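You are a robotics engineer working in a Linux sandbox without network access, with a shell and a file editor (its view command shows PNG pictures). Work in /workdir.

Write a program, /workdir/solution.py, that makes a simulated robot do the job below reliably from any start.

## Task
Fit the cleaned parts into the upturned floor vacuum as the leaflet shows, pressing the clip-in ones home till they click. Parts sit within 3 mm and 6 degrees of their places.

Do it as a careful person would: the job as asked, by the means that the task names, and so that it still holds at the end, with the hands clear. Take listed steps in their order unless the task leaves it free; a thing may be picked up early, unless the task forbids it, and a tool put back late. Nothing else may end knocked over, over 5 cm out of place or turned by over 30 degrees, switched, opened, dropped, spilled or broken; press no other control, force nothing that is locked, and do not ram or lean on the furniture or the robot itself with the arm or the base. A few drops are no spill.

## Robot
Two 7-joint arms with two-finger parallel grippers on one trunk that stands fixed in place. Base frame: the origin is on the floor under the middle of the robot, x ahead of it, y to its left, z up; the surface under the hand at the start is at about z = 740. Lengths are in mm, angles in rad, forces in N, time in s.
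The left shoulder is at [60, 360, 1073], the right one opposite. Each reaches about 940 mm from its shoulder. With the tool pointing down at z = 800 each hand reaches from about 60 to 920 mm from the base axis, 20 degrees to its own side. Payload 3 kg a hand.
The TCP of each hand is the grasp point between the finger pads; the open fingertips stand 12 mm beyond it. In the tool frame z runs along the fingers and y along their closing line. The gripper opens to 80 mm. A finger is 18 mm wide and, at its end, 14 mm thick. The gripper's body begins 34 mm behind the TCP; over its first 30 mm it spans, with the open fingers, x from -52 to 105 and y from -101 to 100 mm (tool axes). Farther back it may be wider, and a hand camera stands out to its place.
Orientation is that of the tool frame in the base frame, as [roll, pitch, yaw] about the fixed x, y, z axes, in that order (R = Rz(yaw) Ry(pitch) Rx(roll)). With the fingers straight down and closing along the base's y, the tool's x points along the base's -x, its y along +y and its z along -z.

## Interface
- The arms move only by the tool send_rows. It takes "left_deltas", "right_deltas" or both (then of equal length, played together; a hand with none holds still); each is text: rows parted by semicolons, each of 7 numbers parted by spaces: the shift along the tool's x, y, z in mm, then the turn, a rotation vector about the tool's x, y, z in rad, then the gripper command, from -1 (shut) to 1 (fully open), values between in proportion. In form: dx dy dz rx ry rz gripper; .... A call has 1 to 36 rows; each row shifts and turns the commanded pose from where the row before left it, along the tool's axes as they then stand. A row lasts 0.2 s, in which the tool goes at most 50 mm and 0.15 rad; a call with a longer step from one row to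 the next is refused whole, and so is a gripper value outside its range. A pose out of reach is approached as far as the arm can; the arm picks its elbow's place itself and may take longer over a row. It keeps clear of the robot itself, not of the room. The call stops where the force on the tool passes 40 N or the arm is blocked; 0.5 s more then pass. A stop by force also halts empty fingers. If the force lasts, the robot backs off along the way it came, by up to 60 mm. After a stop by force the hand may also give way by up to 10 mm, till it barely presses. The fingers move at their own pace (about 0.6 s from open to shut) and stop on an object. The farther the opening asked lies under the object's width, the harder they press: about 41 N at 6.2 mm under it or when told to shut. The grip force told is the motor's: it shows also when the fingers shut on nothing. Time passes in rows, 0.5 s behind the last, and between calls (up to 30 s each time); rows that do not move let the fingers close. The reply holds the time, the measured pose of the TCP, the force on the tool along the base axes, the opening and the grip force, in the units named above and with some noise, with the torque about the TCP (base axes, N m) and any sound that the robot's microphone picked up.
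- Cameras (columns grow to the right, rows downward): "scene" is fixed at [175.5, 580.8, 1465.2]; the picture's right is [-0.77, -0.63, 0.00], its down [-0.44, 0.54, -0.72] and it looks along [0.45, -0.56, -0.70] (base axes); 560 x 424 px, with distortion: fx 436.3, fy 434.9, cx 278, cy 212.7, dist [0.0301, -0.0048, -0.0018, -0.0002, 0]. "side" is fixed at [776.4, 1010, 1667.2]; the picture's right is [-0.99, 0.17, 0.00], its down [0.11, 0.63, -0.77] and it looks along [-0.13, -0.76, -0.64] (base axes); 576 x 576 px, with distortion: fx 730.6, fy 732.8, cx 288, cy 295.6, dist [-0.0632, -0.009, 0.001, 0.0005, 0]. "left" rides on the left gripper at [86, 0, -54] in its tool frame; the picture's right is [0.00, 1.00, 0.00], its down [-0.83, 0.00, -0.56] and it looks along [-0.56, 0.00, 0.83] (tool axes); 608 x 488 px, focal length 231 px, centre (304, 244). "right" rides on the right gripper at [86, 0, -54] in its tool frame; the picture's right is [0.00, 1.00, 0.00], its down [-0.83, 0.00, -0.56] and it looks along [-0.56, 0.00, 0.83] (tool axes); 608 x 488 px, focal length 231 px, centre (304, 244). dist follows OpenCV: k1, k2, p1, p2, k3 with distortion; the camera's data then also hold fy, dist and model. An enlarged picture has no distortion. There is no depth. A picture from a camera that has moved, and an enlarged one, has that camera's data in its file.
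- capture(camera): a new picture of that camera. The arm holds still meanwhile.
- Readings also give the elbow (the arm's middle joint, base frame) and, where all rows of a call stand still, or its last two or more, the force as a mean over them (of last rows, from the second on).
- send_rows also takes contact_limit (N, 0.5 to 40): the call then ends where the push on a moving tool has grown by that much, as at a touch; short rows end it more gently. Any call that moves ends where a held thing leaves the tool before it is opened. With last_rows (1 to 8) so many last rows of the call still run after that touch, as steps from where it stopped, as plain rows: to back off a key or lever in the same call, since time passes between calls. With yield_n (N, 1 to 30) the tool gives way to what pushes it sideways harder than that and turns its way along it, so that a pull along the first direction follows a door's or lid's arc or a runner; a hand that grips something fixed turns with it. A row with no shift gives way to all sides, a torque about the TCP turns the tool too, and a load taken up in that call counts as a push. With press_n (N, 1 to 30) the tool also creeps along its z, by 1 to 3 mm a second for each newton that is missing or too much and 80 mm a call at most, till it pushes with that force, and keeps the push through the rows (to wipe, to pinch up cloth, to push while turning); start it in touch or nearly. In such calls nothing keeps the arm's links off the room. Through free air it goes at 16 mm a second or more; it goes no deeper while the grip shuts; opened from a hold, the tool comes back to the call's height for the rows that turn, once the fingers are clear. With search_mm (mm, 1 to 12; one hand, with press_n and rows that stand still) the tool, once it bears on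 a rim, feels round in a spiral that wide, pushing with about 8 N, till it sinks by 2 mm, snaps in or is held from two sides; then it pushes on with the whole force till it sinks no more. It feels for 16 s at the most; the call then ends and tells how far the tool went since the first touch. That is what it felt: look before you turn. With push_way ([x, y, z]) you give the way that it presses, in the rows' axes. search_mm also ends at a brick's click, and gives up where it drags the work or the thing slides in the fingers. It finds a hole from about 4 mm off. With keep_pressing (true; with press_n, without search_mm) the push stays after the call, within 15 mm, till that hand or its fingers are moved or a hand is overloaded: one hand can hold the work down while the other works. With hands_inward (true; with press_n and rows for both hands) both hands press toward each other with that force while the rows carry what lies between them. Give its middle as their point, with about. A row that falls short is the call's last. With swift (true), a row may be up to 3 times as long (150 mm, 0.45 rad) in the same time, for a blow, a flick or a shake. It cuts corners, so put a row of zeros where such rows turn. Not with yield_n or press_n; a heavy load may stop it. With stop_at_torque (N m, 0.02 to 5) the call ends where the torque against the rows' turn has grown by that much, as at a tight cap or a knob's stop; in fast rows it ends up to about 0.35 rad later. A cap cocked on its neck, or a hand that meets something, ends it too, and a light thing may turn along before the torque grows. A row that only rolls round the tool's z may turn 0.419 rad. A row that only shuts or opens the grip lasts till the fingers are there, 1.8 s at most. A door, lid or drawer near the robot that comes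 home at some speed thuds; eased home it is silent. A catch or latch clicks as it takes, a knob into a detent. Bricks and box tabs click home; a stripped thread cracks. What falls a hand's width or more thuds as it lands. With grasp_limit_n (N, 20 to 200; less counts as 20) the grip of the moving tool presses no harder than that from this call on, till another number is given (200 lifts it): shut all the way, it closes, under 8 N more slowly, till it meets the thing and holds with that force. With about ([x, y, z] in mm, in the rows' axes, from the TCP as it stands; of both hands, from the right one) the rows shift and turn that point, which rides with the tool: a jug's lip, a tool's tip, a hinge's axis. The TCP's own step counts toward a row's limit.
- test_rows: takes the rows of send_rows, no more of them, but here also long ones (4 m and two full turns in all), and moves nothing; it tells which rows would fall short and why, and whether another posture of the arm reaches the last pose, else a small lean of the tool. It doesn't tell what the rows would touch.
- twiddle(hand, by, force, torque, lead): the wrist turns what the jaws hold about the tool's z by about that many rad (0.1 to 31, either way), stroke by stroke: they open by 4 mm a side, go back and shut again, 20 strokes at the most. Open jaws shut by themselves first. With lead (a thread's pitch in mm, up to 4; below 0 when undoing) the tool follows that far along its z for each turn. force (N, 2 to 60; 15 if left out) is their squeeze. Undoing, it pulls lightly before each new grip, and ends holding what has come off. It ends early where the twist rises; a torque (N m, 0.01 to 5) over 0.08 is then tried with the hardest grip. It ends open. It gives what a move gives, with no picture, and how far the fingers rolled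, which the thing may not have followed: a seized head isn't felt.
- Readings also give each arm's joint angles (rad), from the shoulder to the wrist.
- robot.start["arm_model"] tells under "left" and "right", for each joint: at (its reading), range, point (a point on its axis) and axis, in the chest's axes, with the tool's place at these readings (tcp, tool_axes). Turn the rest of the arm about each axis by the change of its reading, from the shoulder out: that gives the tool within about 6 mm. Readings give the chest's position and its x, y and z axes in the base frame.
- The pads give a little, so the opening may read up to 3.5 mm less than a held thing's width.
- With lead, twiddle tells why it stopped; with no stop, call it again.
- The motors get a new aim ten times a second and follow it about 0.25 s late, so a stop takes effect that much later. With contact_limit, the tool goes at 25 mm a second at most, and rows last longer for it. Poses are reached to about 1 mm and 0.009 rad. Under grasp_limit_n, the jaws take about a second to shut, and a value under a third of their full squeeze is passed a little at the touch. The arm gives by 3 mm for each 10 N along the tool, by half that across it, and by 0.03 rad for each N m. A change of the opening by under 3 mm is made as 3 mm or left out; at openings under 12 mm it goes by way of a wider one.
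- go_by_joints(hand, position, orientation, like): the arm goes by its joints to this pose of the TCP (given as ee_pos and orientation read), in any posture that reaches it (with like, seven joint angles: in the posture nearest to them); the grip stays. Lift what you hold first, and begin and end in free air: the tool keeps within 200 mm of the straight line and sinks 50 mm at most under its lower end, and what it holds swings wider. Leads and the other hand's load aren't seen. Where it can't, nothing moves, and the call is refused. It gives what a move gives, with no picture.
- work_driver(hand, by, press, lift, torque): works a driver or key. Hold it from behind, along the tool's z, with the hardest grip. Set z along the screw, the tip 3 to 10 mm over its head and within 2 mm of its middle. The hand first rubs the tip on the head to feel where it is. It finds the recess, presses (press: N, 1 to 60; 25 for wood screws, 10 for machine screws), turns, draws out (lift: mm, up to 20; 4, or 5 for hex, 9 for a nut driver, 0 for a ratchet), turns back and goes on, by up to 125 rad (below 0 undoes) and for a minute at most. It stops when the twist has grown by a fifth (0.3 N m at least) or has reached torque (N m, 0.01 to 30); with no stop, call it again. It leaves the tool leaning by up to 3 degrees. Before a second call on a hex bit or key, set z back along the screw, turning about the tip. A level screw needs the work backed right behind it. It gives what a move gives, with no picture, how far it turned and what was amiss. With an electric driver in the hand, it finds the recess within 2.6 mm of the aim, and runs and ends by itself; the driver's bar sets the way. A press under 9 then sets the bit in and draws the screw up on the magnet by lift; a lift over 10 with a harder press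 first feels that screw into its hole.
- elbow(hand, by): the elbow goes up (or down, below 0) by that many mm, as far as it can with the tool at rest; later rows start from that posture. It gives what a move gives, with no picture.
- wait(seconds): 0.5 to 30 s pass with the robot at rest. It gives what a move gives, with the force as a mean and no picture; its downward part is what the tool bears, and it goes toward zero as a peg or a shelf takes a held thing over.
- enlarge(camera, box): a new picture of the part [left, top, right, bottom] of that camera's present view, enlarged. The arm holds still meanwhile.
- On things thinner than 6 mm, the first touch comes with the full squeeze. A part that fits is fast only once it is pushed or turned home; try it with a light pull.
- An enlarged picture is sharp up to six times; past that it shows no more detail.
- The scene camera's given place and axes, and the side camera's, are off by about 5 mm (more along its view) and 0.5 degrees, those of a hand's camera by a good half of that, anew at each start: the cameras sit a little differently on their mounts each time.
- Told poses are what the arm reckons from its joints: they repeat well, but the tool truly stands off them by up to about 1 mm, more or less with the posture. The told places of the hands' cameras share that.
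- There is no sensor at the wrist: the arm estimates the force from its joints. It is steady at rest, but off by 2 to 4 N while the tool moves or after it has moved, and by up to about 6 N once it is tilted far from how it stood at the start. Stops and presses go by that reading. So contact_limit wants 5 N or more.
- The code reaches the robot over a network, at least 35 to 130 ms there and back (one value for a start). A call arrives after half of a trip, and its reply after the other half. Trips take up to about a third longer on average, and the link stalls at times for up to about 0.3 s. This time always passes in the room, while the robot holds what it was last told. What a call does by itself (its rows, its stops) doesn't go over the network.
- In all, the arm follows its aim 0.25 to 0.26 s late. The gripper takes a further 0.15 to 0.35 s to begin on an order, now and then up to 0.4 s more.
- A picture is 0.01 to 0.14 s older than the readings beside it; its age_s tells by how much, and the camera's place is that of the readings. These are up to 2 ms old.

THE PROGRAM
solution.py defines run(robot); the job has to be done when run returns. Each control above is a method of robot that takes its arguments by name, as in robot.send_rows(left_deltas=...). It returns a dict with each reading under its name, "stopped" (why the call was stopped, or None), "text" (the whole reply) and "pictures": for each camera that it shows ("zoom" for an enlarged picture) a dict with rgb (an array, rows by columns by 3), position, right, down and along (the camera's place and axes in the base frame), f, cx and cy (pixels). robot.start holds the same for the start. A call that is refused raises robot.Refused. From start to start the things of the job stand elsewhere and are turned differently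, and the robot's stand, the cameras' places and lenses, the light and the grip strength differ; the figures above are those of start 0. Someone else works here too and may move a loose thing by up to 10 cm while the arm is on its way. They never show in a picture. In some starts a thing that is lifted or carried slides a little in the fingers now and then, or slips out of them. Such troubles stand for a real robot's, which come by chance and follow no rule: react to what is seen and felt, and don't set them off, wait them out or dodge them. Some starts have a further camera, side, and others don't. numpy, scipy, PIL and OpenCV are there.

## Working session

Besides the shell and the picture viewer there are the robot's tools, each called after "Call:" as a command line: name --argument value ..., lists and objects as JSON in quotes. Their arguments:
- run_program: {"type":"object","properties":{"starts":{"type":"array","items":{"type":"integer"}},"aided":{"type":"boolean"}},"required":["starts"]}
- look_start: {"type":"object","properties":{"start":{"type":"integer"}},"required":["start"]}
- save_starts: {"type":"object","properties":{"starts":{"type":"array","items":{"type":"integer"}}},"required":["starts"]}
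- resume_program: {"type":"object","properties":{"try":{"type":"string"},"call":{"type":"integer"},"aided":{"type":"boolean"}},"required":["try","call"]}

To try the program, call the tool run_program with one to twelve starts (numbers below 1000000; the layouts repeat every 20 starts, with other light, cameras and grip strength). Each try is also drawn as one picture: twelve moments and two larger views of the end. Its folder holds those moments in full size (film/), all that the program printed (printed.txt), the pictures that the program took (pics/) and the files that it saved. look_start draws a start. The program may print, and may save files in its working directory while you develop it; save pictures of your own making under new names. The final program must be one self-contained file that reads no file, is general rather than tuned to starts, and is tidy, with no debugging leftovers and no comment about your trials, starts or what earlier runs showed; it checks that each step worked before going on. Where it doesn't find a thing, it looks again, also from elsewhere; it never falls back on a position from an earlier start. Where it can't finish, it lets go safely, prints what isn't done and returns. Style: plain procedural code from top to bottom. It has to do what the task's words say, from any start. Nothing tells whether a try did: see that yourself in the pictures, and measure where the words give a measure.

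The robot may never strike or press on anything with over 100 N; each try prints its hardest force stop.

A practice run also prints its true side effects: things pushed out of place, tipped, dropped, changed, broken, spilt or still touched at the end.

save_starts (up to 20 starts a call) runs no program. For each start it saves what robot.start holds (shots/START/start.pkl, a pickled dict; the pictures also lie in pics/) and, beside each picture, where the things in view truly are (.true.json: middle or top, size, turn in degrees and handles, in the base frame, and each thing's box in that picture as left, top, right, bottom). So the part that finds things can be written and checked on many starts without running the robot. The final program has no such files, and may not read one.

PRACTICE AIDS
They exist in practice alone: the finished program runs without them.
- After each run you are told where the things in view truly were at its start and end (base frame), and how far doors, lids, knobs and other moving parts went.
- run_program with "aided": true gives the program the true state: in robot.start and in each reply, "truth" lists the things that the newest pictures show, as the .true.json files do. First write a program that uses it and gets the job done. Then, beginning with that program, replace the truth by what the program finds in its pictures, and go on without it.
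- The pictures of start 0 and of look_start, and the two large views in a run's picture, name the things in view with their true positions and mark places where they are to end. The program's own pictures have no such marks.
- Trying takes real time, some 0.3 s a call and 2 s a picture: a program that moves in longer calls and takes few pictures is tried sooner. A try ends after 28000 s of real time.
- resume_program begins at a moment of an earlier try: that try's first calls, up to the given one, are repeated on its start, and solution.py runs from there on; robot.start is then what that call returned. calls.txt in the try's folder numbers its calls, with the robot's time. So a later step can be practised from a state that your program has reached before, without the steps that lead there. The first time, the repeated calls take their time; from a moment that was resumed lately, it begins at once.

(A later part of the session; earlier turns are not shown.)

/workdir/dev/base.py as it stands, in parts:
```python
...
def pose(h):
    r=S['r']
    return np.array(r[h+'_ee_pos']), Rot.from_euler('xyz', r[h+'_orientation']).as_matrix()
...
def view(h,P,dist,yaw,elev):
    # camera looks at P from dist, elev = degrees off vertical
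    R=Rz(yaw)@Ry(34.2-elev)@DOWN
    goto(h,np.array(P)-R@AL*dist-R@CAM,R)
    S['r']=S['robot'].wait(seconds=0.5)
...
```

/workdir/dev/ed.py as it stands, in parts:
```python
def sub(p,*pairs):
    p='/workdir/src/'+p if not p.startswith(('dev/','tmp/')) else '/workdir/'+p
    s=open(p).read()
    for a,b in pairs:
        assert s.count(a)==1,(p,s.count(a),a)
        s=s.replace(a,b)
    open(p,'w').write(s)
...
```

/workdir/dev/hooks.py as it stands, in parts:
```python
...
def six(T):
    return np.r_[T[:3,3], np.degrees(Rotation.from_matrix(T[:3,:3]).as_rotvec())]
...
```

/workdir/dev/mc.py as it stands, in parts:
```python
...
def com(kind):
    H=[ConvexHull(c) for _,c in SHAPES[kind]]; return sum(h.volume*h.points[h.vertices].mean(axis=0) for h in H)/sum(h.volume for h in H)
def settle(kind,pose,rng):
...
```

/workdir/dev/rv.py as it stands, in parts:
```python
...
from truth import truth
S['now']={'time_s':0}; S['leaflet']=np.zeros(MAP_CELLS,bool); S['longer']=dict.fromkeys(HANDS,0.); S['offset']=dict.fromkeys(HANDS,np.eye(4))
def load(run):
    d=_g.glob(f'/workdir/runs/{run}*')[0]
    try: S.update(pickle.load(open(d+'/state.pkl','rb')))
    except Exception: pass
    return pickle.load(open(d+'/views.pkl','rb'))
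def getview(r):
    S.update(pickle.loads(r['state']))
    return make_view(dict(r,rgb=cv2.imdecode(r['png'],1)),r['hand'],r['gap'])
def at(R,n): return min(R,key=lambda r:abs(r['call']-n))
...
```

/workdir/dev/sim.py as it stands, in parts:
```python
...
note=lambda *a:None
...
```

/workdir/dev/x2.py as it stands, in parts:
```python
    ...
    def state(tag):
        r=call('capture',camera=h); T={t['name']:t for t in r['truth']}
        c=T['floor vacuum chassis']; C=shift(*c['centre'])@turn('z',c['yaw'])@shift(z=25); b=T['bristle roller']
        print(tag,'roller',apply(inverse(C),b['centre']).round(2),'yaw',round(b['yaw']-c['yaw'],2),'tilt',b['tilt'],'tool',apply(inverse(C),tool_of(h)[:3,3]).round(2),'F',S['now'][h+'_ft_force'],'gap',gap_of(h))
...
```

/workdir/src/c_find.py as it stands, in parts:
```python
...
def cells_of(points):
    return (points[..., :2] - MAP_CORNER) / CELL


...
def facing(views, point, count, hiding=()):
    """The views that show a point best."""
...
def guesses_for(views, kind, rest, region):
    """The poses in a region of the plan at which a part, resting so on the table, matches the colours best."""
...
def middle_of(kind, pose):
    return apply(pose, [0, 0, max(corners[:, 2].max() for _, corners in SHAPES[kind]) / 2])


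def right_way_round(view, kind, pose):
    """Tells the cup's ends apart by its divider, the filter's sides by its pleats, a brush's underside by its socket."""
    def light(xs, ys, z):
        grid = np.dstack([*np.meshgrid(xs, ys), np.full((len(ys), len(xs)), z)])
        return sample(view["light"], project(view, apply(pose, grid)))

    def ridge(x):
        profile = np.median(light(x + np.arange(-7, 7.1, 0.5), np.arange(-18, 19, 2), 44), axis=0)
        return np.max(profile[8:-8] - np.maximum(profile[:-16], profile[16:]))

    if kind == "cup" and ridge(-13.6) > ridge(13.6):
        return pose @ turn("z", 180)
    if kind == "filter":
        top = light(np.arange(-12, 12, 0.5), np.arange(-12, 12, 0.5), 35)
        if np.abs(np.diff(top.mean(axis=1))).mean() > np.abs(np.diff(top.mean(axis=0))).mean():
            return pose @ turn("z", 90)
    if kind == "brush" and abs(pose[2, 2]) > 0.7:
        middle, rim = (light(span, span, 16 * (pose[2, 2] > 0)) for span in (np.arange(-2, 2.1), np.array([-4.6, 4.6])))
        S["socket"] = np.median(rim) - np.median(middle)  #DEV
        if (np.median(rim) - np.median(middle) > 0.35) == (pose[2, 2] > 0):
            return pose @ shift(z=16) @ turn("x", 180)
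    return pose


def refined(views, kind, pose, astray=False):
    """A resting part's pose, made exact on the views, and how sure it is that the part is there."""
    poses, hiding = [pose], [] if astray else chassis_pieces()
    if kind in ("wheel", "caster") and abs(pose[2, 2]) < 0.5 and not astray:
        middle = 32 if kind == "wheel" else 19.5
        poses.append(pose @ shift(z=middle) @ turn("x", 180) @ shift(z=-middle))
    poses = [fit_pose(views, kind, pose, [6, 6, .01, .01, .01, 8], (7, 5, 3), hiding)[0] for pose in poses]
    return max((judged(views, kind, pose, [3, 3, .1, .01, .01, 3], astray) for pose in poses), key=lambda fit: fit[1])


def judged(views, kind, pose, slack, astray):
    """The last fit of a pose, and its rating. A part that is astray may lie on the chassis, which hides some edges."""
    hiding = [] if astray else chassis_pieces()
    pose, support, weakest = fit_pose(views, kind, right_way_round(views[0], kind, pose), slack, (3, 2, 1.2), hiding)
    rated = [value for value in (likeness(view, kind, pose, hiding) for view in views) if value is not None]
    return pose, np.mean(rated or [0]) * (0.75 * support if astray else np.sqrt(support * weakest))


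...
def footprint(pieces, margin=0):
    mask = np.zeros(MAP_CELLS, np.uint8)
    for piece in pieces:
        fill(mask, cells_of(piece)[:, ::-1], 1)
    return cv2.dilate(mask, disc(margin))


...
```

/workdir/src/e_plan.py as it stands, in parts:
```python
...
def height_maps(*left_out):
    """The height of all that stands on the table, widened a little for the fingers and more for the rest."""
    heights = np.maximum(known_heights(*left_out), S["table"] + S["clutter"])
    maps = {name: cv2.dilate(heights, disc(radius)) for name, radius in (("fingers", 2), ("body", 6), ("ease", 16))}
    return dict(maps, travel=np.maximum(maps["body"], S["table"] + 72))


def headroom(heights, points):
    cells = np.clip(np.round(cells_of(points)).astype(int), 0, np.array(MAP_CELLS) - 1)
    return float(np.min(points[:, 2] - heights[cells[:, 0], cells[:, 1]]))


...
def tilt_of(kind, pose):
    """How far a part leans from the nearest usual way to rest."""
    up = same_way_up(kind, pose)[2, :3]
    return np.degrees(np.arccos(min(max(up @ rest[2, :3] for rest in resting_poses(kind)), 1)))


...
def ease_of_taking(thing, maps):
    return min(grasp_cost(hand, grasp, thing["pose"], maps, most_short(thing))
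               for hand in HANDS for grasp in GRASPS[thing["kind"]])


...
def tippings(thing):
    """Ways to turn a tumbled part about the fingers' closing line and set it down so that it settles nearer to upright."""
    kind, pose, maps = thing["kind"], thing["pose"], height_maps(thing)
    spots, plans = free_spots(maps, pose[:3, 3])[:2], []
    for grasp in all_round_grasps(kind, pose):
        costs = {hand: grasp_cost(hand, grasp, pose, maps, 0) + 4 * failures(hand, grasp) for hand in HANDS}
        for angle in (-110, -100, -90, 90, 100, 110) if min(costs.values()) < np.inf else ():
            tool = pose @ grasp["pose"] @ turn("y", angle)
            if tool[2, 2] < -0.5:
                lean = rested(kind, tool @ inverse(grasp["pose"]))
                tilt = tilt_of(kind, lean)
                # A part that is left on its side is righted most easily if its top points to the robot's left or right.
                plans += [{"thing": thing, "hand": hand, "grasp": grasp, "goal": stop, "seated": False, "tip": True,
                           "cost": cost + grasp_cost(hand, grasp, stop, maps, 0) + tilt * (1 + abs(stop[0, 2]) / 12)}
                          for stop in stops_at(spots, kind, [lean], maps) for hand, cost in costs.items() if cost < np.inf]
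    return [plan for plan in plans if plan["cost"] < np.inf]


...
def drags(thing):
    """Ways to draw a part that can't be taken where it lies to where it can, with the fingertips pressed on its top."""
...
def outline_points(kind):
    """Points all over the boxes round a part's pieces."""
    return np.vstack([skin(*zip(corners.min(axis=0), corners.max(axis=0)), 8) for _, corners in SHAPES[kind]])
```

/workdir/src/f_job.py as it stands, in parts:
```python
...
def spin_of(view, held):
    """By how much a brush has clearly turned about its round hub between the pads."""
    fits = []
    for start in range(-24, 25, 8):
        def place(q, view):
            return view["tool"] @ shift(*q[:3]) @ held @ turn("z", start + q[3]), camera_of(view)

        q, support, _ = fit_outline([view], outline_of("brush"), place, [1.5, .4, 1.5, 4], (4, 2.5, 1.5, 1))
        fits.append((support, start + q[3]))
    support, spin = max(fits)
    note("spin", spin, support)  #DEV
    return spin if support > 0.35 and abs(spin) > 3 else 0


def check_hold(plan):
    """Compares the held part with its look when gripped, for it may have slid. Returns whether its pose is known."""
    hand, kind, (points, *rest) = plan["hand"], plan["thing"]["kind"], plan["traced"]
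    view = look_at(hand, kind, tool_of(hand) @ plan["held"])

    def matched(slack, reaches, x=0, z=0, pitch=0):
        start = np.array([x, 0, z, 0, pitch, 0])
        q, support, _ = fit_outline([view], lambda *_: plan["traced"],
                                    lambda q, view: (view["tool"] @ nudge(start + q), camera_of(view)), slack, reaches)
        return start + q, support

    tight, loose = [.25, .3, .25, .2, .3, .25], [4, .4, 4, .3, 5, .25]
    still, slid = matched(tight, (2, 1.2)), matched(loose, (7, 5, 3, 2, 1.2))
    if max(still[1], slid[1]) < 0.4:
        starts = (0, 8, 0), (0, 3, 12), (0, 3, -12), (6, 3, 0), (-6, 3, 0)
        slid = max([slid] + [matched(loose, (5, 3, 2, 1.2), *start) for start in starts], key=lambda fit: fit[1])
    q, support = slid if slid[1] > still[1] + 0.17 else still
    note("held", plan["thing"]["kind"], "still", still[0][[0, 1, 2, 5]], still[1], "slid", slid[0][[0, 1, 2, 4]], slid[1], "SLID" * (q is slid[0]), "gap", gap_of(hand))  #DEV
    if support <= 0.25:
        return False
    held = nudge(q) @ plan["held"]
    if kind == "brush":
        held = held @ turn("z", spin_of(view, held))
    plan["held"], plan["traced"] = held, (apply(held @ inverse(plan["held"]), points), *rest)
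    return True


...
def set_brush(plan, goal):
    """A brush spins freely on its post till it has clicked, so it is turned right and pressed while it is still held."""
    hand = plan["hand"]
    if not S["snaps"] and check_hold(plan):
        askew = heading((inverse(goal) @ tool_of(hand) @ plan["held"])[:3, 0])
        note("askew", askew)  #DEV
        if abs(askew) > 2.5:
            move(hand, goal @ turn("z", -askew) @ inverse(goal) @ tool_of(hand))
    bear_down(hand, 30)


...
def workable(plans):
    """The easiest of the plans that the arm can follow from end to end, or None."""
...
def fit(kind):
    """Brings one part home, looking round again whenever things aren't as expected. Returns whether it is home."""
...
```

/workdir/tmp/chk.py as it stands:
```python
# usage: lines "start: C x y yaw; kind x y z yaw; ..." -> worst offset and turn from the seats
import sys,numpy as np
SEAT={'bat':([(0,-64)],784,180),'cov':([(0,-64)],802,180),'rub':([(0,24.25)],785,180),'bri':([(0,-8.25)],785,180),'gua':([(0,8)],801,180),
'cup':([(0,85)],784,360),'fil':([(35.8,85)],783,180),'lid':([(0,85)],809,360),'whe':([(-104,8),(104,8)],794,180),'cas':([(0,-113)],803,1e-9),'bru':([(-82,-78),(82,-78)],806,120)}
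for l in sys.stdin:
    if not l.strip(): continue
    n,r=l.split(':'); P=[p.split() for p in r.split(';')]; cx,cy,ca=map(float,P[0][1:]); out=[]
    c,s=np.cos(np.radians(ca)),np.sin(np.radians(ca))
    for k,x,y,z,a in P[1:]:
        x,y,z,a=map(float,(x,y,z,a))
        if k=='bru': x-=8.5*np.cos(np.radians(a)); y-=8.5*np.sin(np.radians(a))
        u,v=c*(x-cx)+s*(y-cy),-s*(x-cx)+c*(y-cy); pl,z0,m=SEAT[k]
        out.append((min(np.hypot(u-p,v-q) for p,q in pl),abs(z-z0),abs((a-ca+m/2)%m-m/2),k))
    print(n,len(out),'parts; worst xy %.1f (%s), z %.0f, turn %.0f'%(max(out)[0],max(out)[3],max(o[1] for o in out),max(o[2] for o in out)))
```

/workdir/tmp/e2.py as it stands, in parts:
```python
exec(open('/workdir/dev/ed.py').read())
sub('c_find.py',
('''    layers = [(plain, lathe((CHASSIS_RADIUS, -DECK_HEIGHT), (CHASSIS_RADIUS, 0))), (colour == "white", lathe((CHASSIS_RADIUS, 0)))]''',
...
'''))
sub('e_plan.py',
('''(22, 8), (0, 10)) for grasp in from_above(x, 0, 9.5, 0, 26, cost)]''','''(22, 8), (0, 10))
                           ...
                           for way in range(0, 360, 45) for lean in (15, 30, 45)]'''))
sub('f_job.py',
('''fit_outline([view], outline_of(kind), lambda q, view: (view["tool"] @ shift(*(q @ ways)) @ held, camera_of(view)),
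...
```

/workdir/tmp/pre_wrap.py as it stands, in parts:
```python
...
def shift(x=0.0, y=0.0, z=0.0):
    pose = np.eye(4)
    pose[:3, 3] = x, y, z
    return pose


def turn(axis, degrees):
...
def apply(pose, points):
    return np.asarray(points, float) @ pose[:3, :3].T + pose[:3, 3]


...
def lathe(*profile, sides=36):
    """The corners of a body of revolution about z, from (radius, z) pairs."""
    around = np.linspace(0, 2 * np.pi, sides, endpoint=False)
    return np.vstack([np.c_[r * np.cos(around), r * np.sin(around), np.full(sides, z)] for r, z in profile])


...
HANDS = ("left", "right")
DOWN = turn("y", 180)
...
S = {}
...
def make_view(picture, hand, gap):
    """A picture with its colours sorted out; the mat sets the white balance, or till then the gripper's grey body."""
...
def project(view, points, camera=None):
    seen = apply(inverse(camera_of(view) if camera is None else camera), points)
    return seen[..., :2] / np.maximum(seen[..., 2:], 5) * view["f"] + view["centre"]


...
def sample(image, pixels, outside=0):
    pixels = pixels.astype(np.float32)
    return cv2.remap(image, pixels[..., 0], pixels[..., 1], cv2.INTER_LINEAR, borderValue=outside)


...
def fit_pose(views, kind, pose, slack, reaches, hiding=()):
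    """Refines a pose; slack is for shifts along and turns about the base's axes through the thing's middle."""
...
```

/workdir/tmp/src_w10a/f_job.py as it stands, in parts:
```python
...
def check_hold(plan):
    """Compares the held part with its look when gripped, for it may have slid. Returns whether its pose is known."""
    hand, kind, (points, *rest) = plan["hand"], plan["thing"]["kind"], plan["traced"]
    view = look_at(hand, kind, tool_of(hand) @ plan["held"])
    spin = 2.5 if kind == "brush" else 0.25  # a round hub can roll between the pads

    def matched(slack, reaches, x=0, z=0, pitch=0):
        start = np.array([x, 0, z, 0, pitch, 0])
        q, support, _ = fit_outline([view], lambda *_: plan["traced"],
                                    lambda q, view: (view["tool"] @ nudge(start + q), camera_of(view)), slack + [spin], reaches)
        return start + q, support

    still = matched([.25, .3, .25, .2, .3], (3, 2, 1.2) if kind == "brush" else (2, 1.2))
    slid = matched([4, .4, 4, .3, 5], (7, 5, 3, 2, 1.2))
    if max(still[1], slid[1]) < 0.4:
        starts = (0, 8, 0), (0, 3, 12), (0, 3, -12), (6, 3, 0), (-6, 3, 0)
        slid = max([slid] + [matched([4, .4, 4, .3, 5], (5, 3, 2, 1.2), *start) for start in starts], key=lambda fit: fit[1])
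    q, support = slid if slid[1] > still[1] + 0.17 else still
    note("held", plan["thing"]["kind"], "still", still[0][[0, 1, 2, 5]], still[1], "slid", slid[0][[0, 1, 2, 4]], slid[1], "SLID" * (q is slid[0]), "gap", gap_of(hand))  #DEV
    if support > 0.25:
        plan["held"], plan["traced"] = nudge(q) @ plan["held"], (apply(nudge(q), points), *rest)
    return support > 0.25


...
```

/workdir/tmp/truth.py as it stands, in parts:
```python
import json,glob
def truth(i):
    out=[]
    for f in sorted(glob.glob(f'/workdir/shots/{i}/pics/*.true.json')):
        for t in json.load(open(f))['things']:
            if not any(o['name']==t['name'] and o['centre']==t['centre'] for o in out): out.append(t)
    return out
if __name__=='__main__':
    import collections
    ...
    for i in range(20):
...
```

View /workdir/tmp/a.png

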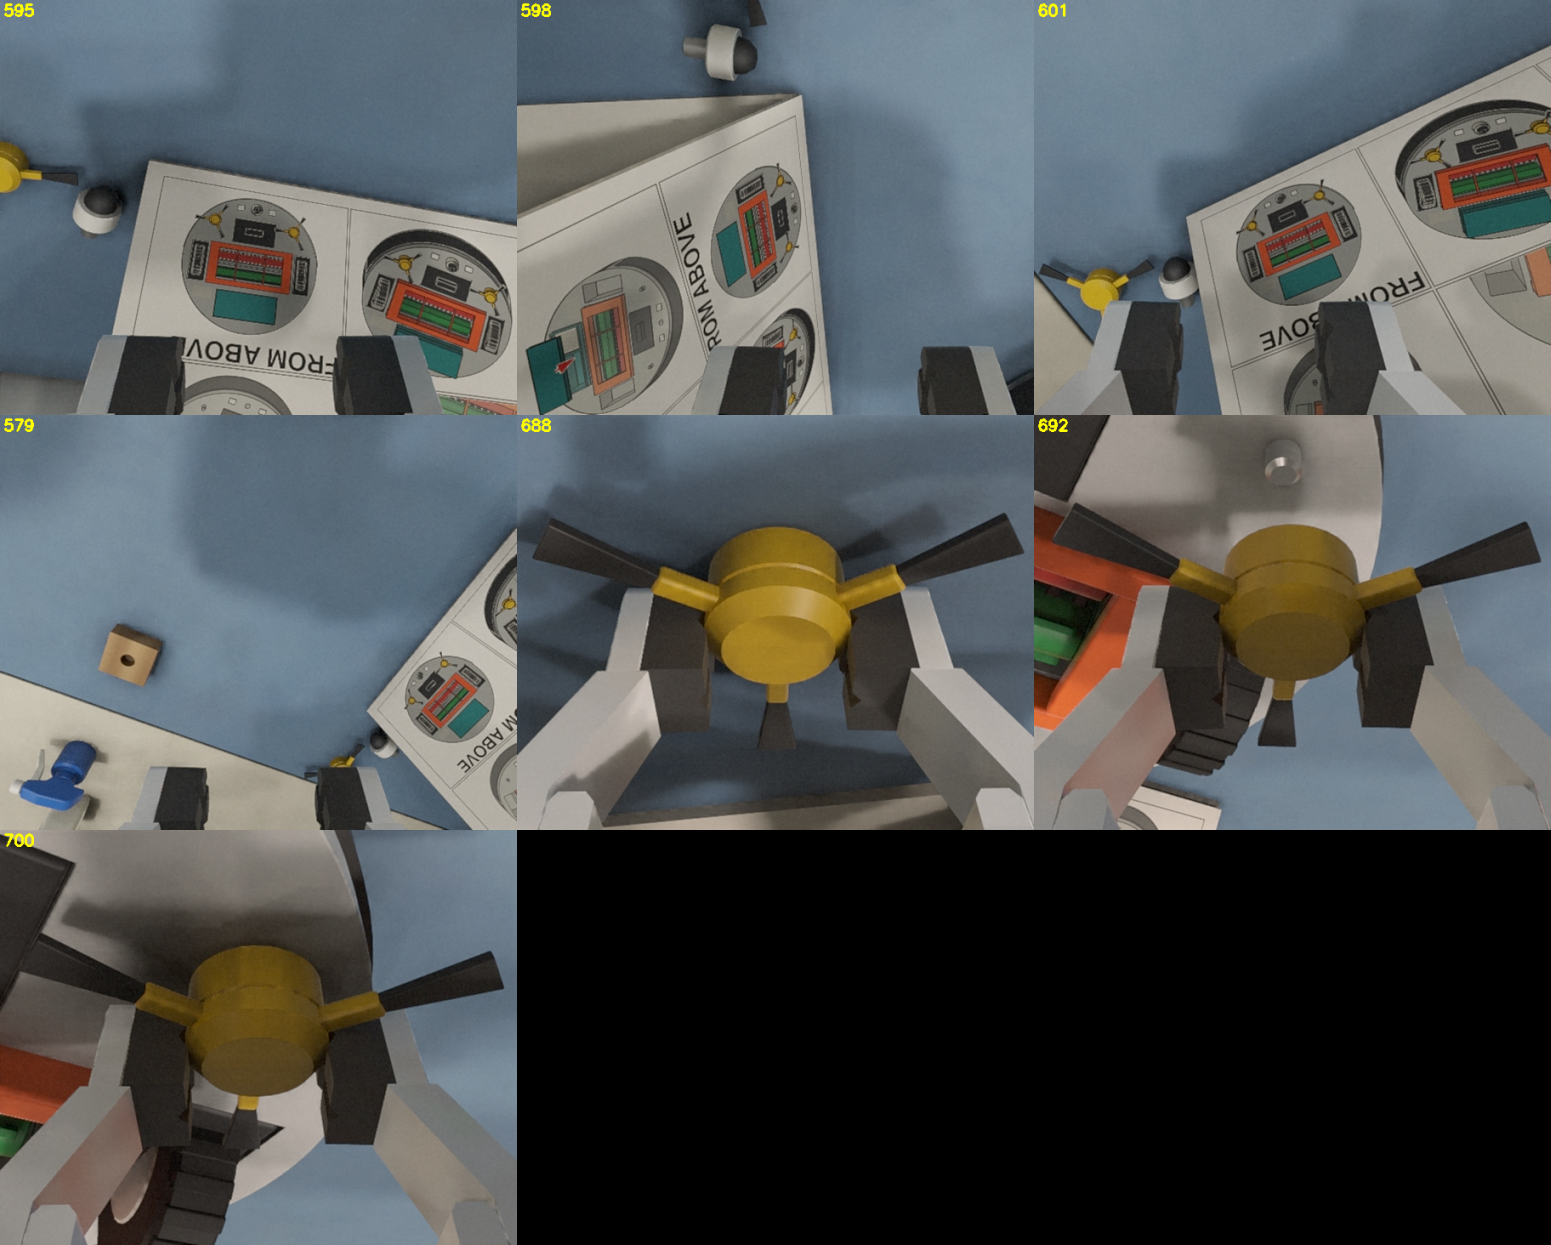

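```bash
cd /workdir; cat > tmp/pv.py <<'EOF'
import sys,glob,cv2,numpy as np,os
run,lo,hi,cols,sc=sys.argv[1],int(sys.argv[2]),int(sys.argv[3]),int(sys.argv[4]),float(sys.argv[5])
F=sorted([f for f in glob.glob(f'/workdir/runs/{run}/pics/*.png') if lo<=int(os.path.basename(f).split('_')[0])<=hi],key=lambda f:int(os.path.basename(f).split('_')[0]))
ims=[]
for f in F:
    im=cv2.resize((255*(cv2.imread(f)/255)**.7).astype(np.uint8),(int(608*sc),int(488*sc)),interpolation=cv2.INTER_AREA); cv2.putText(im,os.path.basename(f)[:-4],(4,16),0,.55,(0,255,255),2); ims.append(im)
while len(ims)%cols: ims.append(0*ims[0])
cv2.imwrite('/workdir/tmp/a.png',np.vstack([np.hstack(ims[i:i+cols]) for i in range(0,len(ims),cols)])); print(len(F))
EOF
python3 tmp/pv.py 041_start216 385 600 6 0.45; awk '$1>=340 && $1<=382' runs/041_start216/calls.txt | grep -v test_rows | awk '{printf "%s:%s:%s ", $1,$2,substr($4,1,4)}' | fold -w 200; echo; awk '$1>=500 && $1<=560' runs/041_start216/calls.txt | grep -v test_rows | awk '{printf "%s:%s:%s ", $1,$2,substr($4,1,4)}' | fold -w 200
```

```text
35
340:501.5:send 341:503.0:send 343:506.8:send 344:507.9:send 345:510.1:send 346:512.4:send 347:513.6:send 350:515.7:send 352:522.2:send 353:523.3:elbo 354:523.4:enla 356:525.6:send 357:527.4:send 358:5
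29.1:send 359:531.2:send 360:532.2:send 361:532.3:enla 362:534.2:send 364:540.7:send 365:540.8:enla 366:541.1:capt 367:542.3:send 368:543.5:send 369:544.5:send 370:546.5:send 371:547.9:send 372:549.1:
send 373:550.8:send 375:552.8:send 376:553.8:send 377:556.3:send 378:558.5:send 379:559.8:send 382:562.2:send 
500:763.8:send 501:764.9:send 502:765.9:send 503:782.8:send 504:783.8:send 505:784.8:send 506:801.9:send 507:803.1:send 509:804.9:send 510:806.3:send 511:807.8:send 512:809.2:send 513:809.3:enla 515:8
13.9:send 516:814.0:enla 518:818.3:send 519:818.4:enla 521:822.7:send 522:822.8:enla 524:830.5:send 525:832.5:send 526:834.3:send 527:835.4:elbo 528:836.4:send 529:836.5:enla 531:841.2:send 532:841.3:
enla 534:845.6:send 535:845.7:enla 537:850.0:send 538:850.1:enla 540:860.3:send 541:860.5:capt 543:863.4:send 544:863.5:capt 546:866.2:send 547:866.3:capt 549:869.0:send 550:869.1:capt 552:872.2:send 
553:872.3:capt 555:875.2:send 556:875.4:capt 558:878.9:send 560:882.3:send 
```

View /workdir/tmp/a.png

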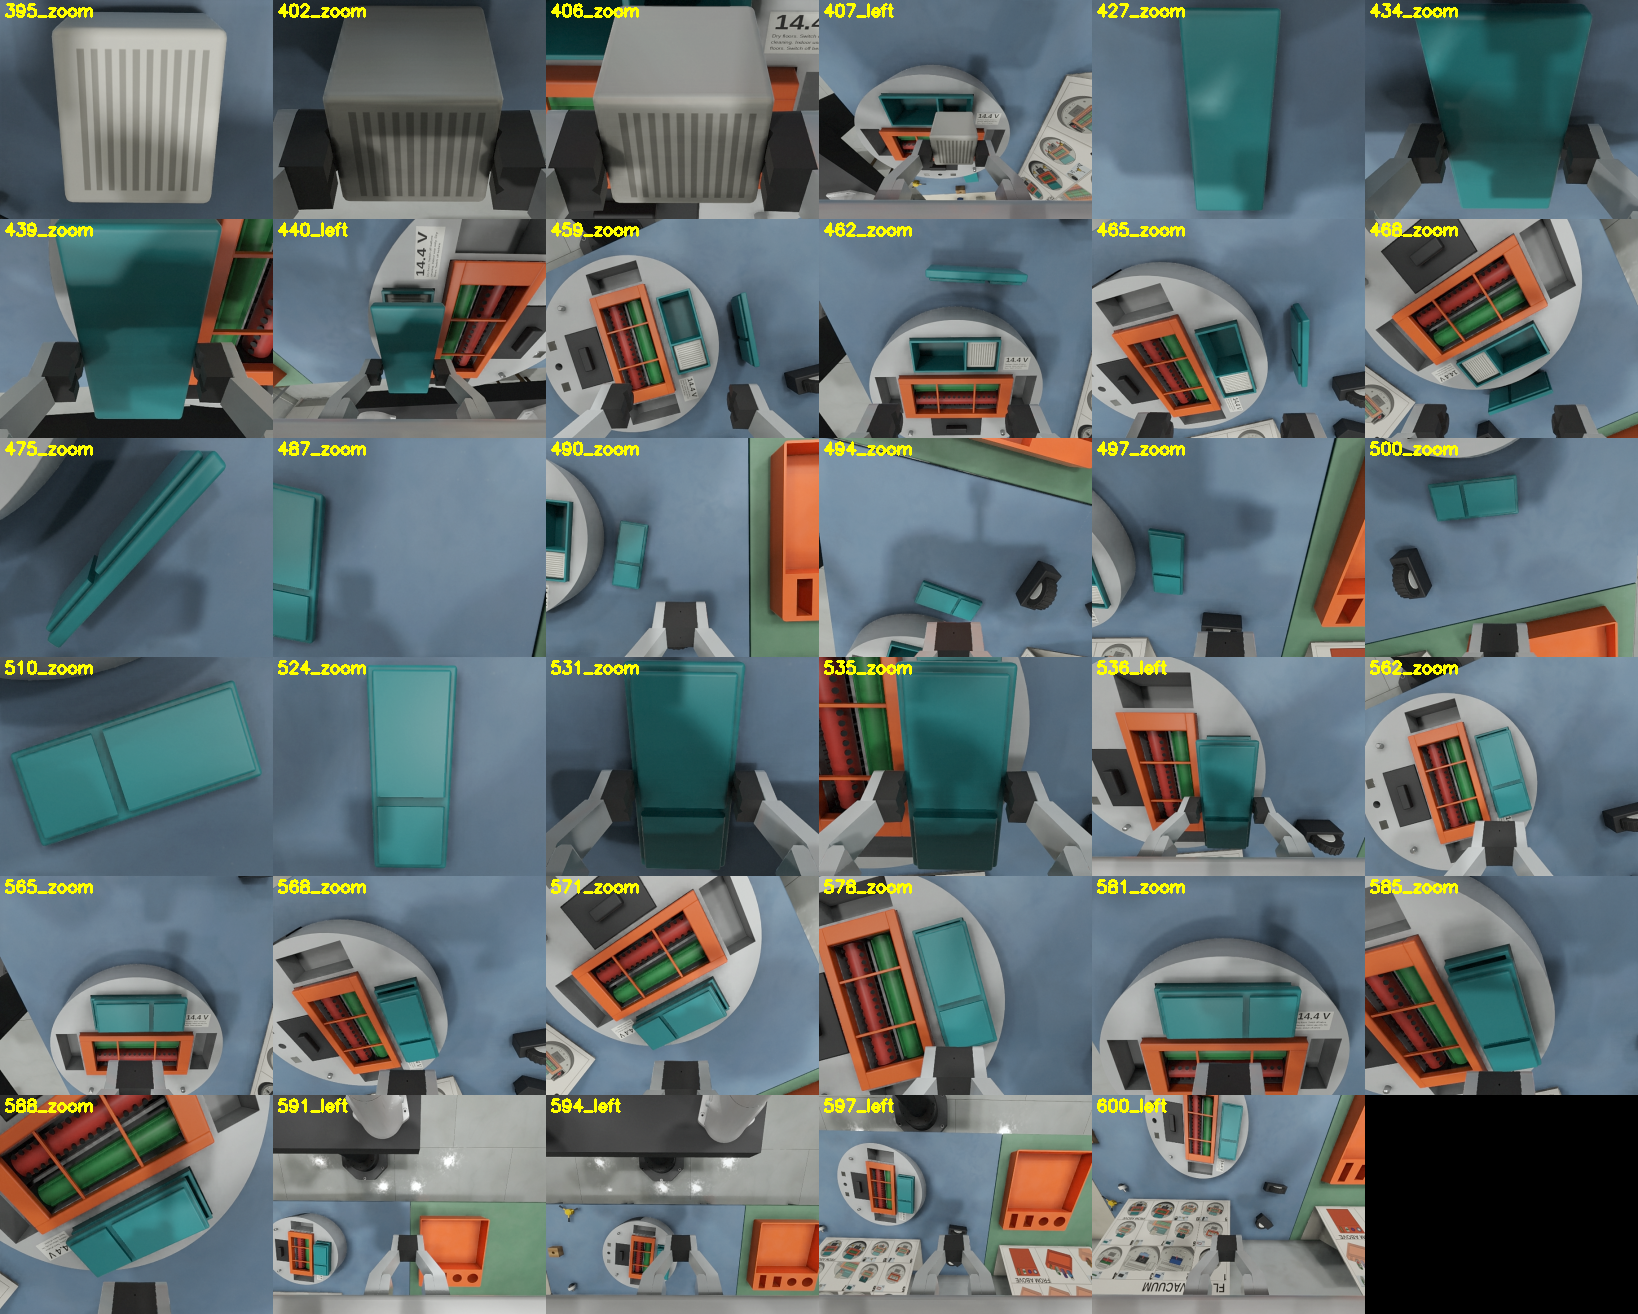

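```bash
cd /workdir; tail -8 dev/mc.py; cat dev/sim.py | head -50; grep -h "LOST" runs/0{1,2}*/log.txt runs/03[0168]*/log.txt runs/042*/log.txt 2>/dev/null | awk '{print $4}' | sort | uniq -c
```

```text
            if tilt_of(u['kind'],u['pose'])>12: u['astray']=True
        out.append('~' if 'drag' in plan else 'T' if 'tip' in plan else '>' if u is t else 'o')
    return False,' '.join(out+['LOOP'])
if sys.argv[1:] and 'MCONLY' not in globals():
  with mp.Pool(2) as P:
    for kind in sys.argv[1].replace('_',' ').split(','):
        t0=time.time(); r=P.map(one,[(kind,int(sys.argv[3])+i,(sys.argv+[''])[4]) for i in range(int(sys.argv[2]))],1)
        print(kind,sum(ok for ok,_ in r),'/',len(r),f'{time.time()-t0:.0f}s','; '.join(s for ok,s in r if not ok),flush=True)
# offline planning over recorded surveys:  sim.py layout... [rand N]
exec(open('/workdir/dev/rv.py').read())
import os,time,re
note=lambda *a:None
def scene(lay):
    f=f'/workdir/tmp/scene{lay}.pkl'
    if not os.path.exists(f):
        runs=[d for d in sorted(_g.glob('/workdir/runs/*_start*')) if int(d.split('start')[1])%20==lay and os.path.exists(d+'/views.pkl') and d.split('/')[-1][:3] in('011','012') or d.split('/')[-1][:3]>='016' and int(d.split('start')[1])%20==lay and os.path.exists(d+'/views.pkl')]
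        if not runs: return False
        R=load(runs[0].split('/')[-1])[:12]; views=[getview(r) for r in R]
        S['offset']=dict.fromkeys(HANDS,np.eye(4)); S['mount']=dict.fromkeys(HANDS,np.eye(4)); S.update(table=740.,things=[]); S['mat']=find_mat(views)
        T=tposes(truth(lay)); ch=[p for k,p in T if k=='chassis'][0]; S['chassis']=ch
        for h in HANDS:
            q,_,_=fit_outline([v for v in views if v['hand']==h],chassis_outline,lambda q,v:(ch,v['told']@nudge(q)),[3,3,3,.4,.4,.4],(7,5,3,2)); S['mount'][h]=nudge(q)
        S['things']=[{'kind':k,'pose':p} for k,p in T if k!='chassis']; S['clutter']=map_clutter(views)
        pickle.dump({k:S[k] for k in ('table','mat','chassis','things','clutter','shoulder')},open(f,'wb'))
    S.update(pickle.load(open(f,'rb'))); S['front'],S['back']=np.sort(PLAN[S['mat']>0][:,0])[[0,-1]]; S.update(active='left',failed=[],opening=dict.fromkeys(HANDS,40.)); return True
def workable(plans):
    return min(plans,key=lambda p:p['cost']) if plans else None
def shuffle(rng):
    loose=S['things']; S['things']=[]
    for t in sorted(loose,key=lambda t:-footprint(pieces_at(t['kind'],t['pose'])).sum()):
        maps=height_maps()
        for _ in range(200):
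            p=shift(*rng.uniform(-70,70,2))@t['pose']; c=middle_of(t['kind'],p)*[1,1,0]; p=shift(*c)@turn('z',rng.uniform(0,360))@shift(*-c)@p
            pts=apply(p,outline_points(t['kind']))
            if headroom(maps['body'],pts)>-2 and headroom(-cv2.dilate(S['mat'],disc(4)).astype(float),pts*[1,1,0])>0.5: t['pose']=p; break
        S['things'].append(t)
def simulate():
    out=[]
    for step in STEPS:
        for n in range(10):
            plan=next_move(step[0])
            if plan is None: return out+['NO PLAN '+step[0]]
            t=plan['thing']; S['active']=plan['hand']
            if plan['seated']:
                t['seat']=inverse(S['chassis'])@plan['goal']
                if plan['cost']>13: out.append(f"{t['kind'][:4]}={plan['cost']:.0f}")
                break
            t.update(pose=plan['goal'],shifted=t.get('shifted',0)+1); out.append(f"{t['kind'][:4]}{'' if t['kind']==step[0] else '@'+step[0][:4]}{'~' if 'drag' in plan else '>'}{plan['cost']:.0f}"+f"[{plan['goal'][0,3]-S['front']:.0f}]")
        else: return out+['LOOP']
    return out
if os.environ.get('NORESCUE'): rescue=lambda l:None
if __name__=='__main__':
  for a in sys.argv[1:]:
    lay,_,seed=a.partition(':'); t0=time.time()
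    if not scene(int(lay)): continue
    if seed: shuffle(np.random.default_rng(int(seed)))
    print(a,' '.join(simulate()),f'({time.time()-t0:.0f}s)',flush=True)
      6 battery
      5 bristle
      1 brush
      7 caster
      4 cover
      3 cup
      2 filter
      2 guard
      2 lid
      7 rubber
     21 wheel
```

```bash
cd /workdir; cat > dev/ud.py <<'EOF'
# offline: upside-down flat parts
MCONLY=1
exec(open('/workdir/dev/mc.py').read())
_setup=setup
def setup(kind,seed,wall):
    t,rng=_setup(kind,seed,'')
    for _ in range(50):
        p=shift(*middle_of(kind,t['pose']))@turn('z',rng.uniform(0,360))@turn('x',180+rng.choice([0,0,20,-20])*(kind=='cover'))
        p=settle(kind,p,rng)
        if headroom(height_maps(t)['body'],apply(p,outline_points(kind)*.8+.2*com(kind)))>-2: break
    t['pose']=p; t['astray']=True
    return t,rng
with mp.Pool(2) as P:
    for kind in sys.argv[1].split(','):
        t0=time.time(); r=P.map(one,[(kind,int(sys.argv[3])+i,'') for i in range(int(sys.argv[2]))],1)
        print(kind,sum(ok for ok,_ in r),'/',len(r),f'{time.time()-t0:.0f}s','; '.join(s for ok,s in r),flush=True)
EOF
OMP_NUM_THREADS=1 timeout 550 python3 dev/ud.py lid,cover,guard 8 0
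```

```text
lid 8 / 8 19s 0:t180r216@578,-163 T; 1:t180r212@499,-126 ~ T ~; 2:t180r255@569,-190 ~ T; 3:t180r220@470,-147 T; 4:t180r273@409,-234 T; 5:t180r269@436,-158 T; 6:t180r297@521,-346 T; 7:t180r389@465,-229 T
cover 5 / 8 44s 0:t160r298@716,-273 ~ ~ ~ ~ ~ ~ ~ T ~ LOOP; 1:t180r344@589,-247 T; 2:t180r411@660,-329 T ~ ~ ~ ~ ~ ~ ~ ~ LOOP; 3:t180r358@486,-291 ~ ~ ~ ~ ~ ~ ~ ~ ~ LOOP; 4:t160r274@519,-253 ~ ~ T; 5:t180r311@643,-203 T T; 6:t160r326@568,-377 ~ ~ ~ ~ T; 7:t160r319@648,-176 ~ T
guard 5 / 8 85s 0:t180r299@688,323 T; 1:t180r276@552,358 T; 2:t180r262@606,315 ~ T; 3:t180r296@507,358 T T T T T T T T T LOOP; 4:t180r331@535,349 T T T T T T T T T LOOP; 5:t180r322@509,411 T T T T T T T T T LOOP; 6:t180r321@542,268 T T T; 7:t180r301@581,441 T
```

```bash
cd /workdir; cat > tmp/e3.py <<'EOF'
exec(open('/workdir/dev/ed.py').read())
sub('e_plan.py',('(-110, -100, -90, 90, 100, 110)','(-110, -97, -90, 90, 97, 110)'))
sub('dev/ud.py',("rng.choice([0,0,20,-20])*(kind=='cover')","0"))
sub('dev/mc.py',("out.append('~' if 'drag' in plan else 'T' if 'tip' in plan","out.append('~' if 'drag' in plan else f\"T{tilt_of(kind,plan['goal']):.0f}\" if 'tip' in plan"))
EOF
python3 tmp/e3.py; OMP_NUM_THREADS=1 timeout 570 python3 dev/ud.py lid,cover,guard 14 0
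```

```text
lid 14 / 14 32s 0:t180r216@578,-163 T70; 1:t180r212@499,-126 ~ T83; 2:t180r255@569,-190 ~ T70; 3:t180r220@470,-147 T70; 4:t180r273@409,-234 T83; 5:t180r269@436,-158 T83; 6:t180r297@521,-346 T70; 7:t180r389@465,-229 T83; 8:t180r314@386,-269 T70; 9:t180r231@410,-221 T83; 10:t180r282@393,-320 T70; 11:t180r285@409,-128 T83; 12:t180r197@500,-157 T83; 13:t180r254@596,-213 T83
cover 13 / 14 35s 0:t180r299@714,-274 T83; 1:t180r346@589,-249 T83; 2:t180r411@660,-329 T83; 3:t180r358@486,-291 ~ ~ ~ ~ ~ ~ ~ ~ ~ LOOP; 4:t180r271@520,-252 T70; 5:t180r313@645,-204 T83; 6:t180r324@569,-376 T83; 7:t180r323@648,-178 T83; 8:t180r363@562,-341 T70; 9:t180r332@569,-384 T83; 10:t180r291@509,-340 T70; 11:t180r325@670,-187 T83; 12:t180r317@580,-264 T83; 13:t180r276@740,-247 T90 T83
guard 14 / 14 52s 0:t180r299@688,323 T83; 1:t180r276@552,358 T83; 2:t180r262@606,315 ~ T83; 3:t180r296@507,358 T83; 4:t180r331@535,349 T83; 5:t180r322@509,411 T83; 6:t180r321@542,268 T83; 7:t180r301@581,441 T83; 8:t180r304@562,318 T83; 9:t180r213@585,160 ~ ~ T70; 10:t180r257@514,203 T83; 11:t180r238@540,354 T83; 12:t180r305@445,342 T83; 13:t180r345@546,338 T70
```

```bash
cd /workdir; cat runs/041_start216/pics/510_zoom.json | head -c 600; echo; cat > dev/lidb.py <<'EOF'
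exec(open('/workdir/dev/rv.py').read())
import re,json
def groove(view,pose):
    z=12.8*(pose[2,2]>0); out=[]
    for x in (-13.6,13.6):
        grid=np.dstack([*np.meshgrid(x+np.arange(-9,9.1,.5),np.arange(-18,19,2)),np.full((19,37),z)])
        p=np.median(sample(view['light'],project(view,apply(pose,grid))),axis=0)
        out.append(np.max(np.minimum(p[:-20],p[20:])-p[10:-10]))
    return max(out)
S.update(pickle.load(open('/workdir/runs/042_start216/state.pkl','rb'))); S['offset']=dict.fromkeys(HANDS,np.eye(4))
res=[]
for n in (487,490,494,497,500,510,524,562,565,568,571,578,581,585,588):
    j=json.load(open(f'/workdir/runs/041_start216/pics/{n}_zoom.json')); j['rgb']=cv2.imread(f'/workdir/runs/041_start216/pics/{n}_zoom.png')[...,::-1].copy()
    v=make_view(j,'left',0); S['things']=[]
    if n<550:
        P=guesses_for([v],'lid',np.eye(4),footprint([shift(560,290,0)[:3,3]+lathe((70,0))]))
        if not P: continue
        p,sure=refined([v],'lid',P[0])
    else: p=fit_pose([v],'lid',shift(553,149,805.5)@turn('z',-10),[3,3,.1,.1,.1,2],(4,2))[0]; sure=0
    res.append(f"{n}:{groove(v,p):.2f}")
print('upside down',*res)
vals=[]
for d in sorted(_g.glob('/workdir/runs/03[068]_*')+_g.glob('/workdir/runs/02[89]_*')):
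    try: L=open(d+'/log.txt').read(); R=pickle.load(open(d+'/views.pkl','rb'))
    except Exception: continue
    m=re.search(r'\[(\d+) t\d+\] last look lid',L); r=at(R,int(m[1])); v=getview(r)
    th=next(t for t in S['things'] if t['kind']=='lid'); a=[groove(v,th['pose'])]
    st=r['state']; V=[getview(dict(x,state=st)) for x in R[:12]]
    a+=[groove(w,th['pose']) for w in facing(V,th['pose'][:3,3],2)]
    vals.append(a+[0]*(3-len(a)))
print(np.sort(np.array(vals),axis=0)[-6:].round(2).T,len(vals))
EOF
OMP_NUM_THREADS=1 python3 dev/lidb.py
```

```text
{"position": [577.6, 243.8, 929.7], "right": [-0.8677, 0.497, 0.004], "down": [0.4959, 0.8654, 0.0721], "along": [0.0324, 0.0645, -0.9974], "f": 793.3, "cx": 312.6, "cy": 305.8, "age_s": 0.043}
upside down 487:0.62 490:0.35 494:0.56 497:1.30 500:0.53 510:0.52 524:0.27 562:0.34 565:0.37 568:1.46 571:0.96 578:0.38 581:0.36 585:1.32 588:1.04Traceback (most recent call last):
  File "/workdir/dev/lidb.py", line 26, in <module>
    m=re.search(r'\[(\d+) t\d+\] last look lid',L); r=at(R,int(m[1])); v=getview(r)
                                                               ~^^^
TypeError: 'NoneType' object is not subscriptable
```

```bash
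cd /workdir; sed -i "s/m=re.search(r'\\\\\[(\\\\d+) t\\\\d+\\\\\] last look lid',L); r=at/m=re.search(r'\\\\[(\\\\d+) t\\\\d+\\\\] last look lid',L)\n    if not m: continue\n    r=at/" dev/lidb.py; grep -n -A2 "last look" dev/lidb.py | cut -c1-100; OMP_NUM_THREADS=1 python3 dev/lidb.py
```

```text
26:    m=re.search(r'\[(\d+) t\d+\] last look lid',L)
27-    if not m: continue
28-    r=at(R,int(m[1])); v=getview(r)
upside down 487:0.62 490:0.35 494:0.56 497:1.30 500:0.53 510:0.52 524:0.27 562:0.34 565:0.37 568:1.46 571:0.96 578:0.38 581:0.36 585:1.32 588:1.04
[[0.03 0.03 0.03 0.09 0.09 0.1 ]
 [0.01 0.01 0.01 0.01 0.01 0.02]
 [0.01 0.01 0.01 0.02 0.02 0.02]] 33
```

```bash
cd /workdir; sed -i 's/np.arange(-9,9.1,.5)/np.arange(-7,7.1,.5)/; s/np.full((19,37),z)/np.full((19,29),z)/; s/p\[:-20\],p\[20:\])-p\[10:-10\]/p[:-16],p[16:])-p[8:-8]/' dev/lidb.py; OMP_NUM_THREADS=1 python3 dev/lidb.py; cat dev/drop2.py
```

```text
upside down 487:0.49 490:0.29 494:0.42 497:1.14 500:0.48 510:0.32 524:0.21 562:0.34 565:0.35 568:1.32 571:0.56 578:0.30 581:0.33 585:1.34 588:0.46
[[0.02 0.03 0.03 0.06 0.06 0.06]
 [0.01 0.01 0.01 0.01 0.01 0.01]
 [0.01 0.01 0.01 0.01 0.01 0.01]] 33
# dev only: lets parts go over the chassis, to practise the recovery; goes on with the next step after a failure
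_travel=travel; _dropped={}; _rng=[None]; _step=[0]
def travel(hand, goal, maps=None, load=None):
    n=_step[0]
    if _rng[0] is None: _rng[0]=np.random.default_rng(int(abs(S['robot'].start['left_ee_pos'][1])*10)+DROP_SEED)
    if load is not None and _dropped.get(n,0)<DROPS.get(n,0) and np.linalg.norm((goal-S['chassis'])[:2,3])<150:
        way=way_to(hand,[],goal,maps,load)
        if way:
            rows=rows_along(hand,way,25); T=tool_of(hand); over=[]
            for i,r in enumerate(rows):
                T=T@nudge(np.r_[r[:3],np.degrees(r[3:])])
                if np.linalg.norm((T-S['chassis'])[:2,3])<150: over.append(i)
            _dropped[n]=_dropped.get(n,0)+1
            i=max(1,int(_rng[0].choice(over+[len(rows)]))-2)
            def text(rows,grip): return ';'.join(' '.join(f'{v:.5f}' for v in (*r,grip)) for r in rows)
            g=min(1,(gap_of(hand)+14)/40-1)
            while i>30: call('send_rows',**{hand+'_deltas':text(rows[:20],-1)}); rows=rows[20:]; i-=20
            call('send_rows',**{hand+'_deltas':text(rows[:i],-1)+';'+text((rows+[np.zeros(6)]*4)[i:i+4],g)})
            call('wait',seconds=0.5); move(hand,raised(tool_of(hand),15)); set_opening(hand,0); call('wait',seconds=1)
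            note('DROPPED',STEPS[n][0],'at',tool_of(hand)[:3,3])
            return False
    return _travel(hand,goal,maps,load)
_survey=survey
def survey():
    if S['surveys']>=_limit[0]: S['stale']=False; return
    _survey()
_limit=[1]
def _run(robot):
    set_up(robot); res=[]
    for k,step in enumerate(STEPS):
        _step[0]=k; _limit[0]=S['surveys']+1
        ok=fit(step[0]); res.append(ok); note('STEP',k,step[0],ok)
    park(S['active']); print('failed steps',[k for k,ok in enumerate(res) if not ok])
DROP_SEED=1; DROPS={8:1,9:1,10:2,11:1,12:1}
```

```bash
cd /workdir; cat > tmp/e4.py <<'EOF'
exec(open('/workdir/dev/ed.py').read())
sub('c_find.py',
('''def right_way_round(view, kind, pose):
    """Tells the cup's ends apart by its divider, the filter's sides by its pleats, a brush's underside by its socket."""
''','''def overturned(kind, pose):
    return pose @ shift(*(2 * middle_of(kind, np.eye(4)))) @ turn("x", 180)


def right_way_round(view, kind, pose):
    """Tells the cup's ends by its divider, the filter's sides by its pleats, and undersides by their slot or socket."""
'''),
('''    def ridge(x):
        profile = np.median(light(x + np.arange(-7, 7.1, 0.5), np.arange(-18, 19, 2), 44), axis=0)
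''','''    def ridge(x, z=44, sign=1):
        profile = sign * np.median(light(x + np.arange(-7, 7.1, 0.5), np.arange(-18, 19, 2), z), axis=0)
'''),
('''    if kind == "brush" and abs(pose[2, 2]) > 0.7:
''','''    if kind == "lid" and abs(pose[2, 2]) > 0.7:
        if (max(ridge(x, 12.8 * (pose[2, 2] > 0), -1) for x in (-13.6, 13.6)) > 0.13) == (pose[2, 2] > 0):
            return overturned(kind, pose)
    if kind == "brush" and abs(pose[2, 2]) > 0.7:
'''),
('''            return pose @ shift(z=16) @ turn("x", 180)
''','''            return overturned(kind, pose)
'''),
('''        poses.append(pose @ shift(z=middle) @ turn("x", 180) @ shift(z=-middle))
''','''        poses.append(pose @ shift(z=middle) @ turn("x", 180) @ shift(z=-middle))
    if kind in ("cover", "guard") and kind in S["last"] and abs(pose[2, 2]) > 0.9:
        poses.append(overturned(kind, pose))
'''),
('''    return max((judged(views, kind, pose, [3, 3, .1, .01, .01, 3], astray) for pose in poses), key=lambda fit: fit[1])
''','''    fits = [judged(views, kind, pose, [3, 3, .1, .01, .01, 3], astray) for pose in poses]
    note(*(("ways", kind, [(round(f[0][2, 2]), round(float(f[1]), 2)) for f in fits]) if kind in ("cover", "guard") and len(fits) > 1 and max(f[1] for f in fits) > 0.15 else ("",)))  #DEV
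    return max(fits, key=lambda fit: fit[1])
'''))
sub('f_job.py',
('''    """By how much a brush has clearly turned about its round hub between the pads."""''','''    """By how much a brush has turned about its round hub between the pads."""'''),
('''    return spin if support > 0.35 and abs(spin) > 3 else 0''','''    return spin if support > 0.35 else 0'''),
('''    tight, loose = [.25, .3, .25, .2, .3, .25], [4, .4, 4, .3, 5, .25]
''','''    spin = 2.5 if kind == "brush" else 0.25
    tight, loose = [.25, .3, .25, .2, .3, spin], [4, .4, 4, .3, 5, spin]
'''),
('''abs(askew) > 2.5''','''abs(askew) > 1.5'''))
sub('dev/rv.py',("S['now']={'time_s':0};","S['now']={'time_s':0}; S['last']={};"))
EOF
python3 tmp/e4.py; cat > tmp/b1.py <<'EOF'
__name__='x'
exec(open('/workdir/dev/sim.py').read())
S.update(pickle.load(open('/workdir/runs/042_start216/state.pkl','rb'))); S['failed']=[]
loose=[t for t in S['things'] if 'seat' not in t]; t=next(t for t in loose if t['kind']=='caster'); b=min([u for u in loose if u is not t],key=lambda u:np.linalg.norm((u['pose']-t['pose'])[:3,3]))
print(six(t['pose']).round(),'ease',ease_of_taking(t,height_maps(t)),ease_of_taking(t,height_maps(t,b)),'brush',ease_of_taking(b,height_maps(b)))
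print('drags',len(drags(t)),len(drags(b)))
H=S['clutter']; c=cells_of(middle_of('caster',t['pose'])).astype(int)
print(H[c[0]-20:c[0]+21:4,c[1]-44:c[1]+21:4].astype(int))
S['things']=[u for u in S['things'] if u is not b]
D=drags(t); print('without brush',len(D)); 
if D: p=workable(D); print((p['goal']-t['pose'])[:3,3],p['cost'],p['hand'],six(t['pose']@p['grasp']['pose']@DOWN).round())
EOF
OMP_NUM_THREADS=1 python3 tmp/b1.py
```

```text
[ 821. -297.  752. -120.   14.  120.] ease inf inf brush 5.017344362390604e-07
drags 0 26
[[  0   0   0   0   0   0   0   0   0   0   0   0   0   0   0   0   0]
 [  0   0   0   0   0   0   0   0   0   0   0   0   0   0   5   5   5]
 [  0   0   0   0   0   0   0   0   0   0   0   0   0   0  16  16  16]
 [  0   0   0   0   0   0   0   0   0   0   0   0   0   0  27  27  27]
 [  0   0   0   0   0   0   0   0   0   0   0   0   0  38  38  38  38]
 [  0   0   0   0   0   0   0   0   0   0   0   0   0  49  49  49  49]
 [  0   0   0   0   0   0   0   0   0   0   0   0   0  60  60  60  60]
 [  0   0   0   0   0   0   0   0   0   0   0   0   0  71  71  71  71]
 [  0   0   0   0   0   0   0   0   0   0   0   0   0  82  82  82  82]
 [  0   0   0   0   0   0   0   0   0   0   0   0   0  93  93  93  93]
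 [  0   0   0   0   0   0   0   0   0   0   0   0   0 104 104 104 104]]
without brush 0
```

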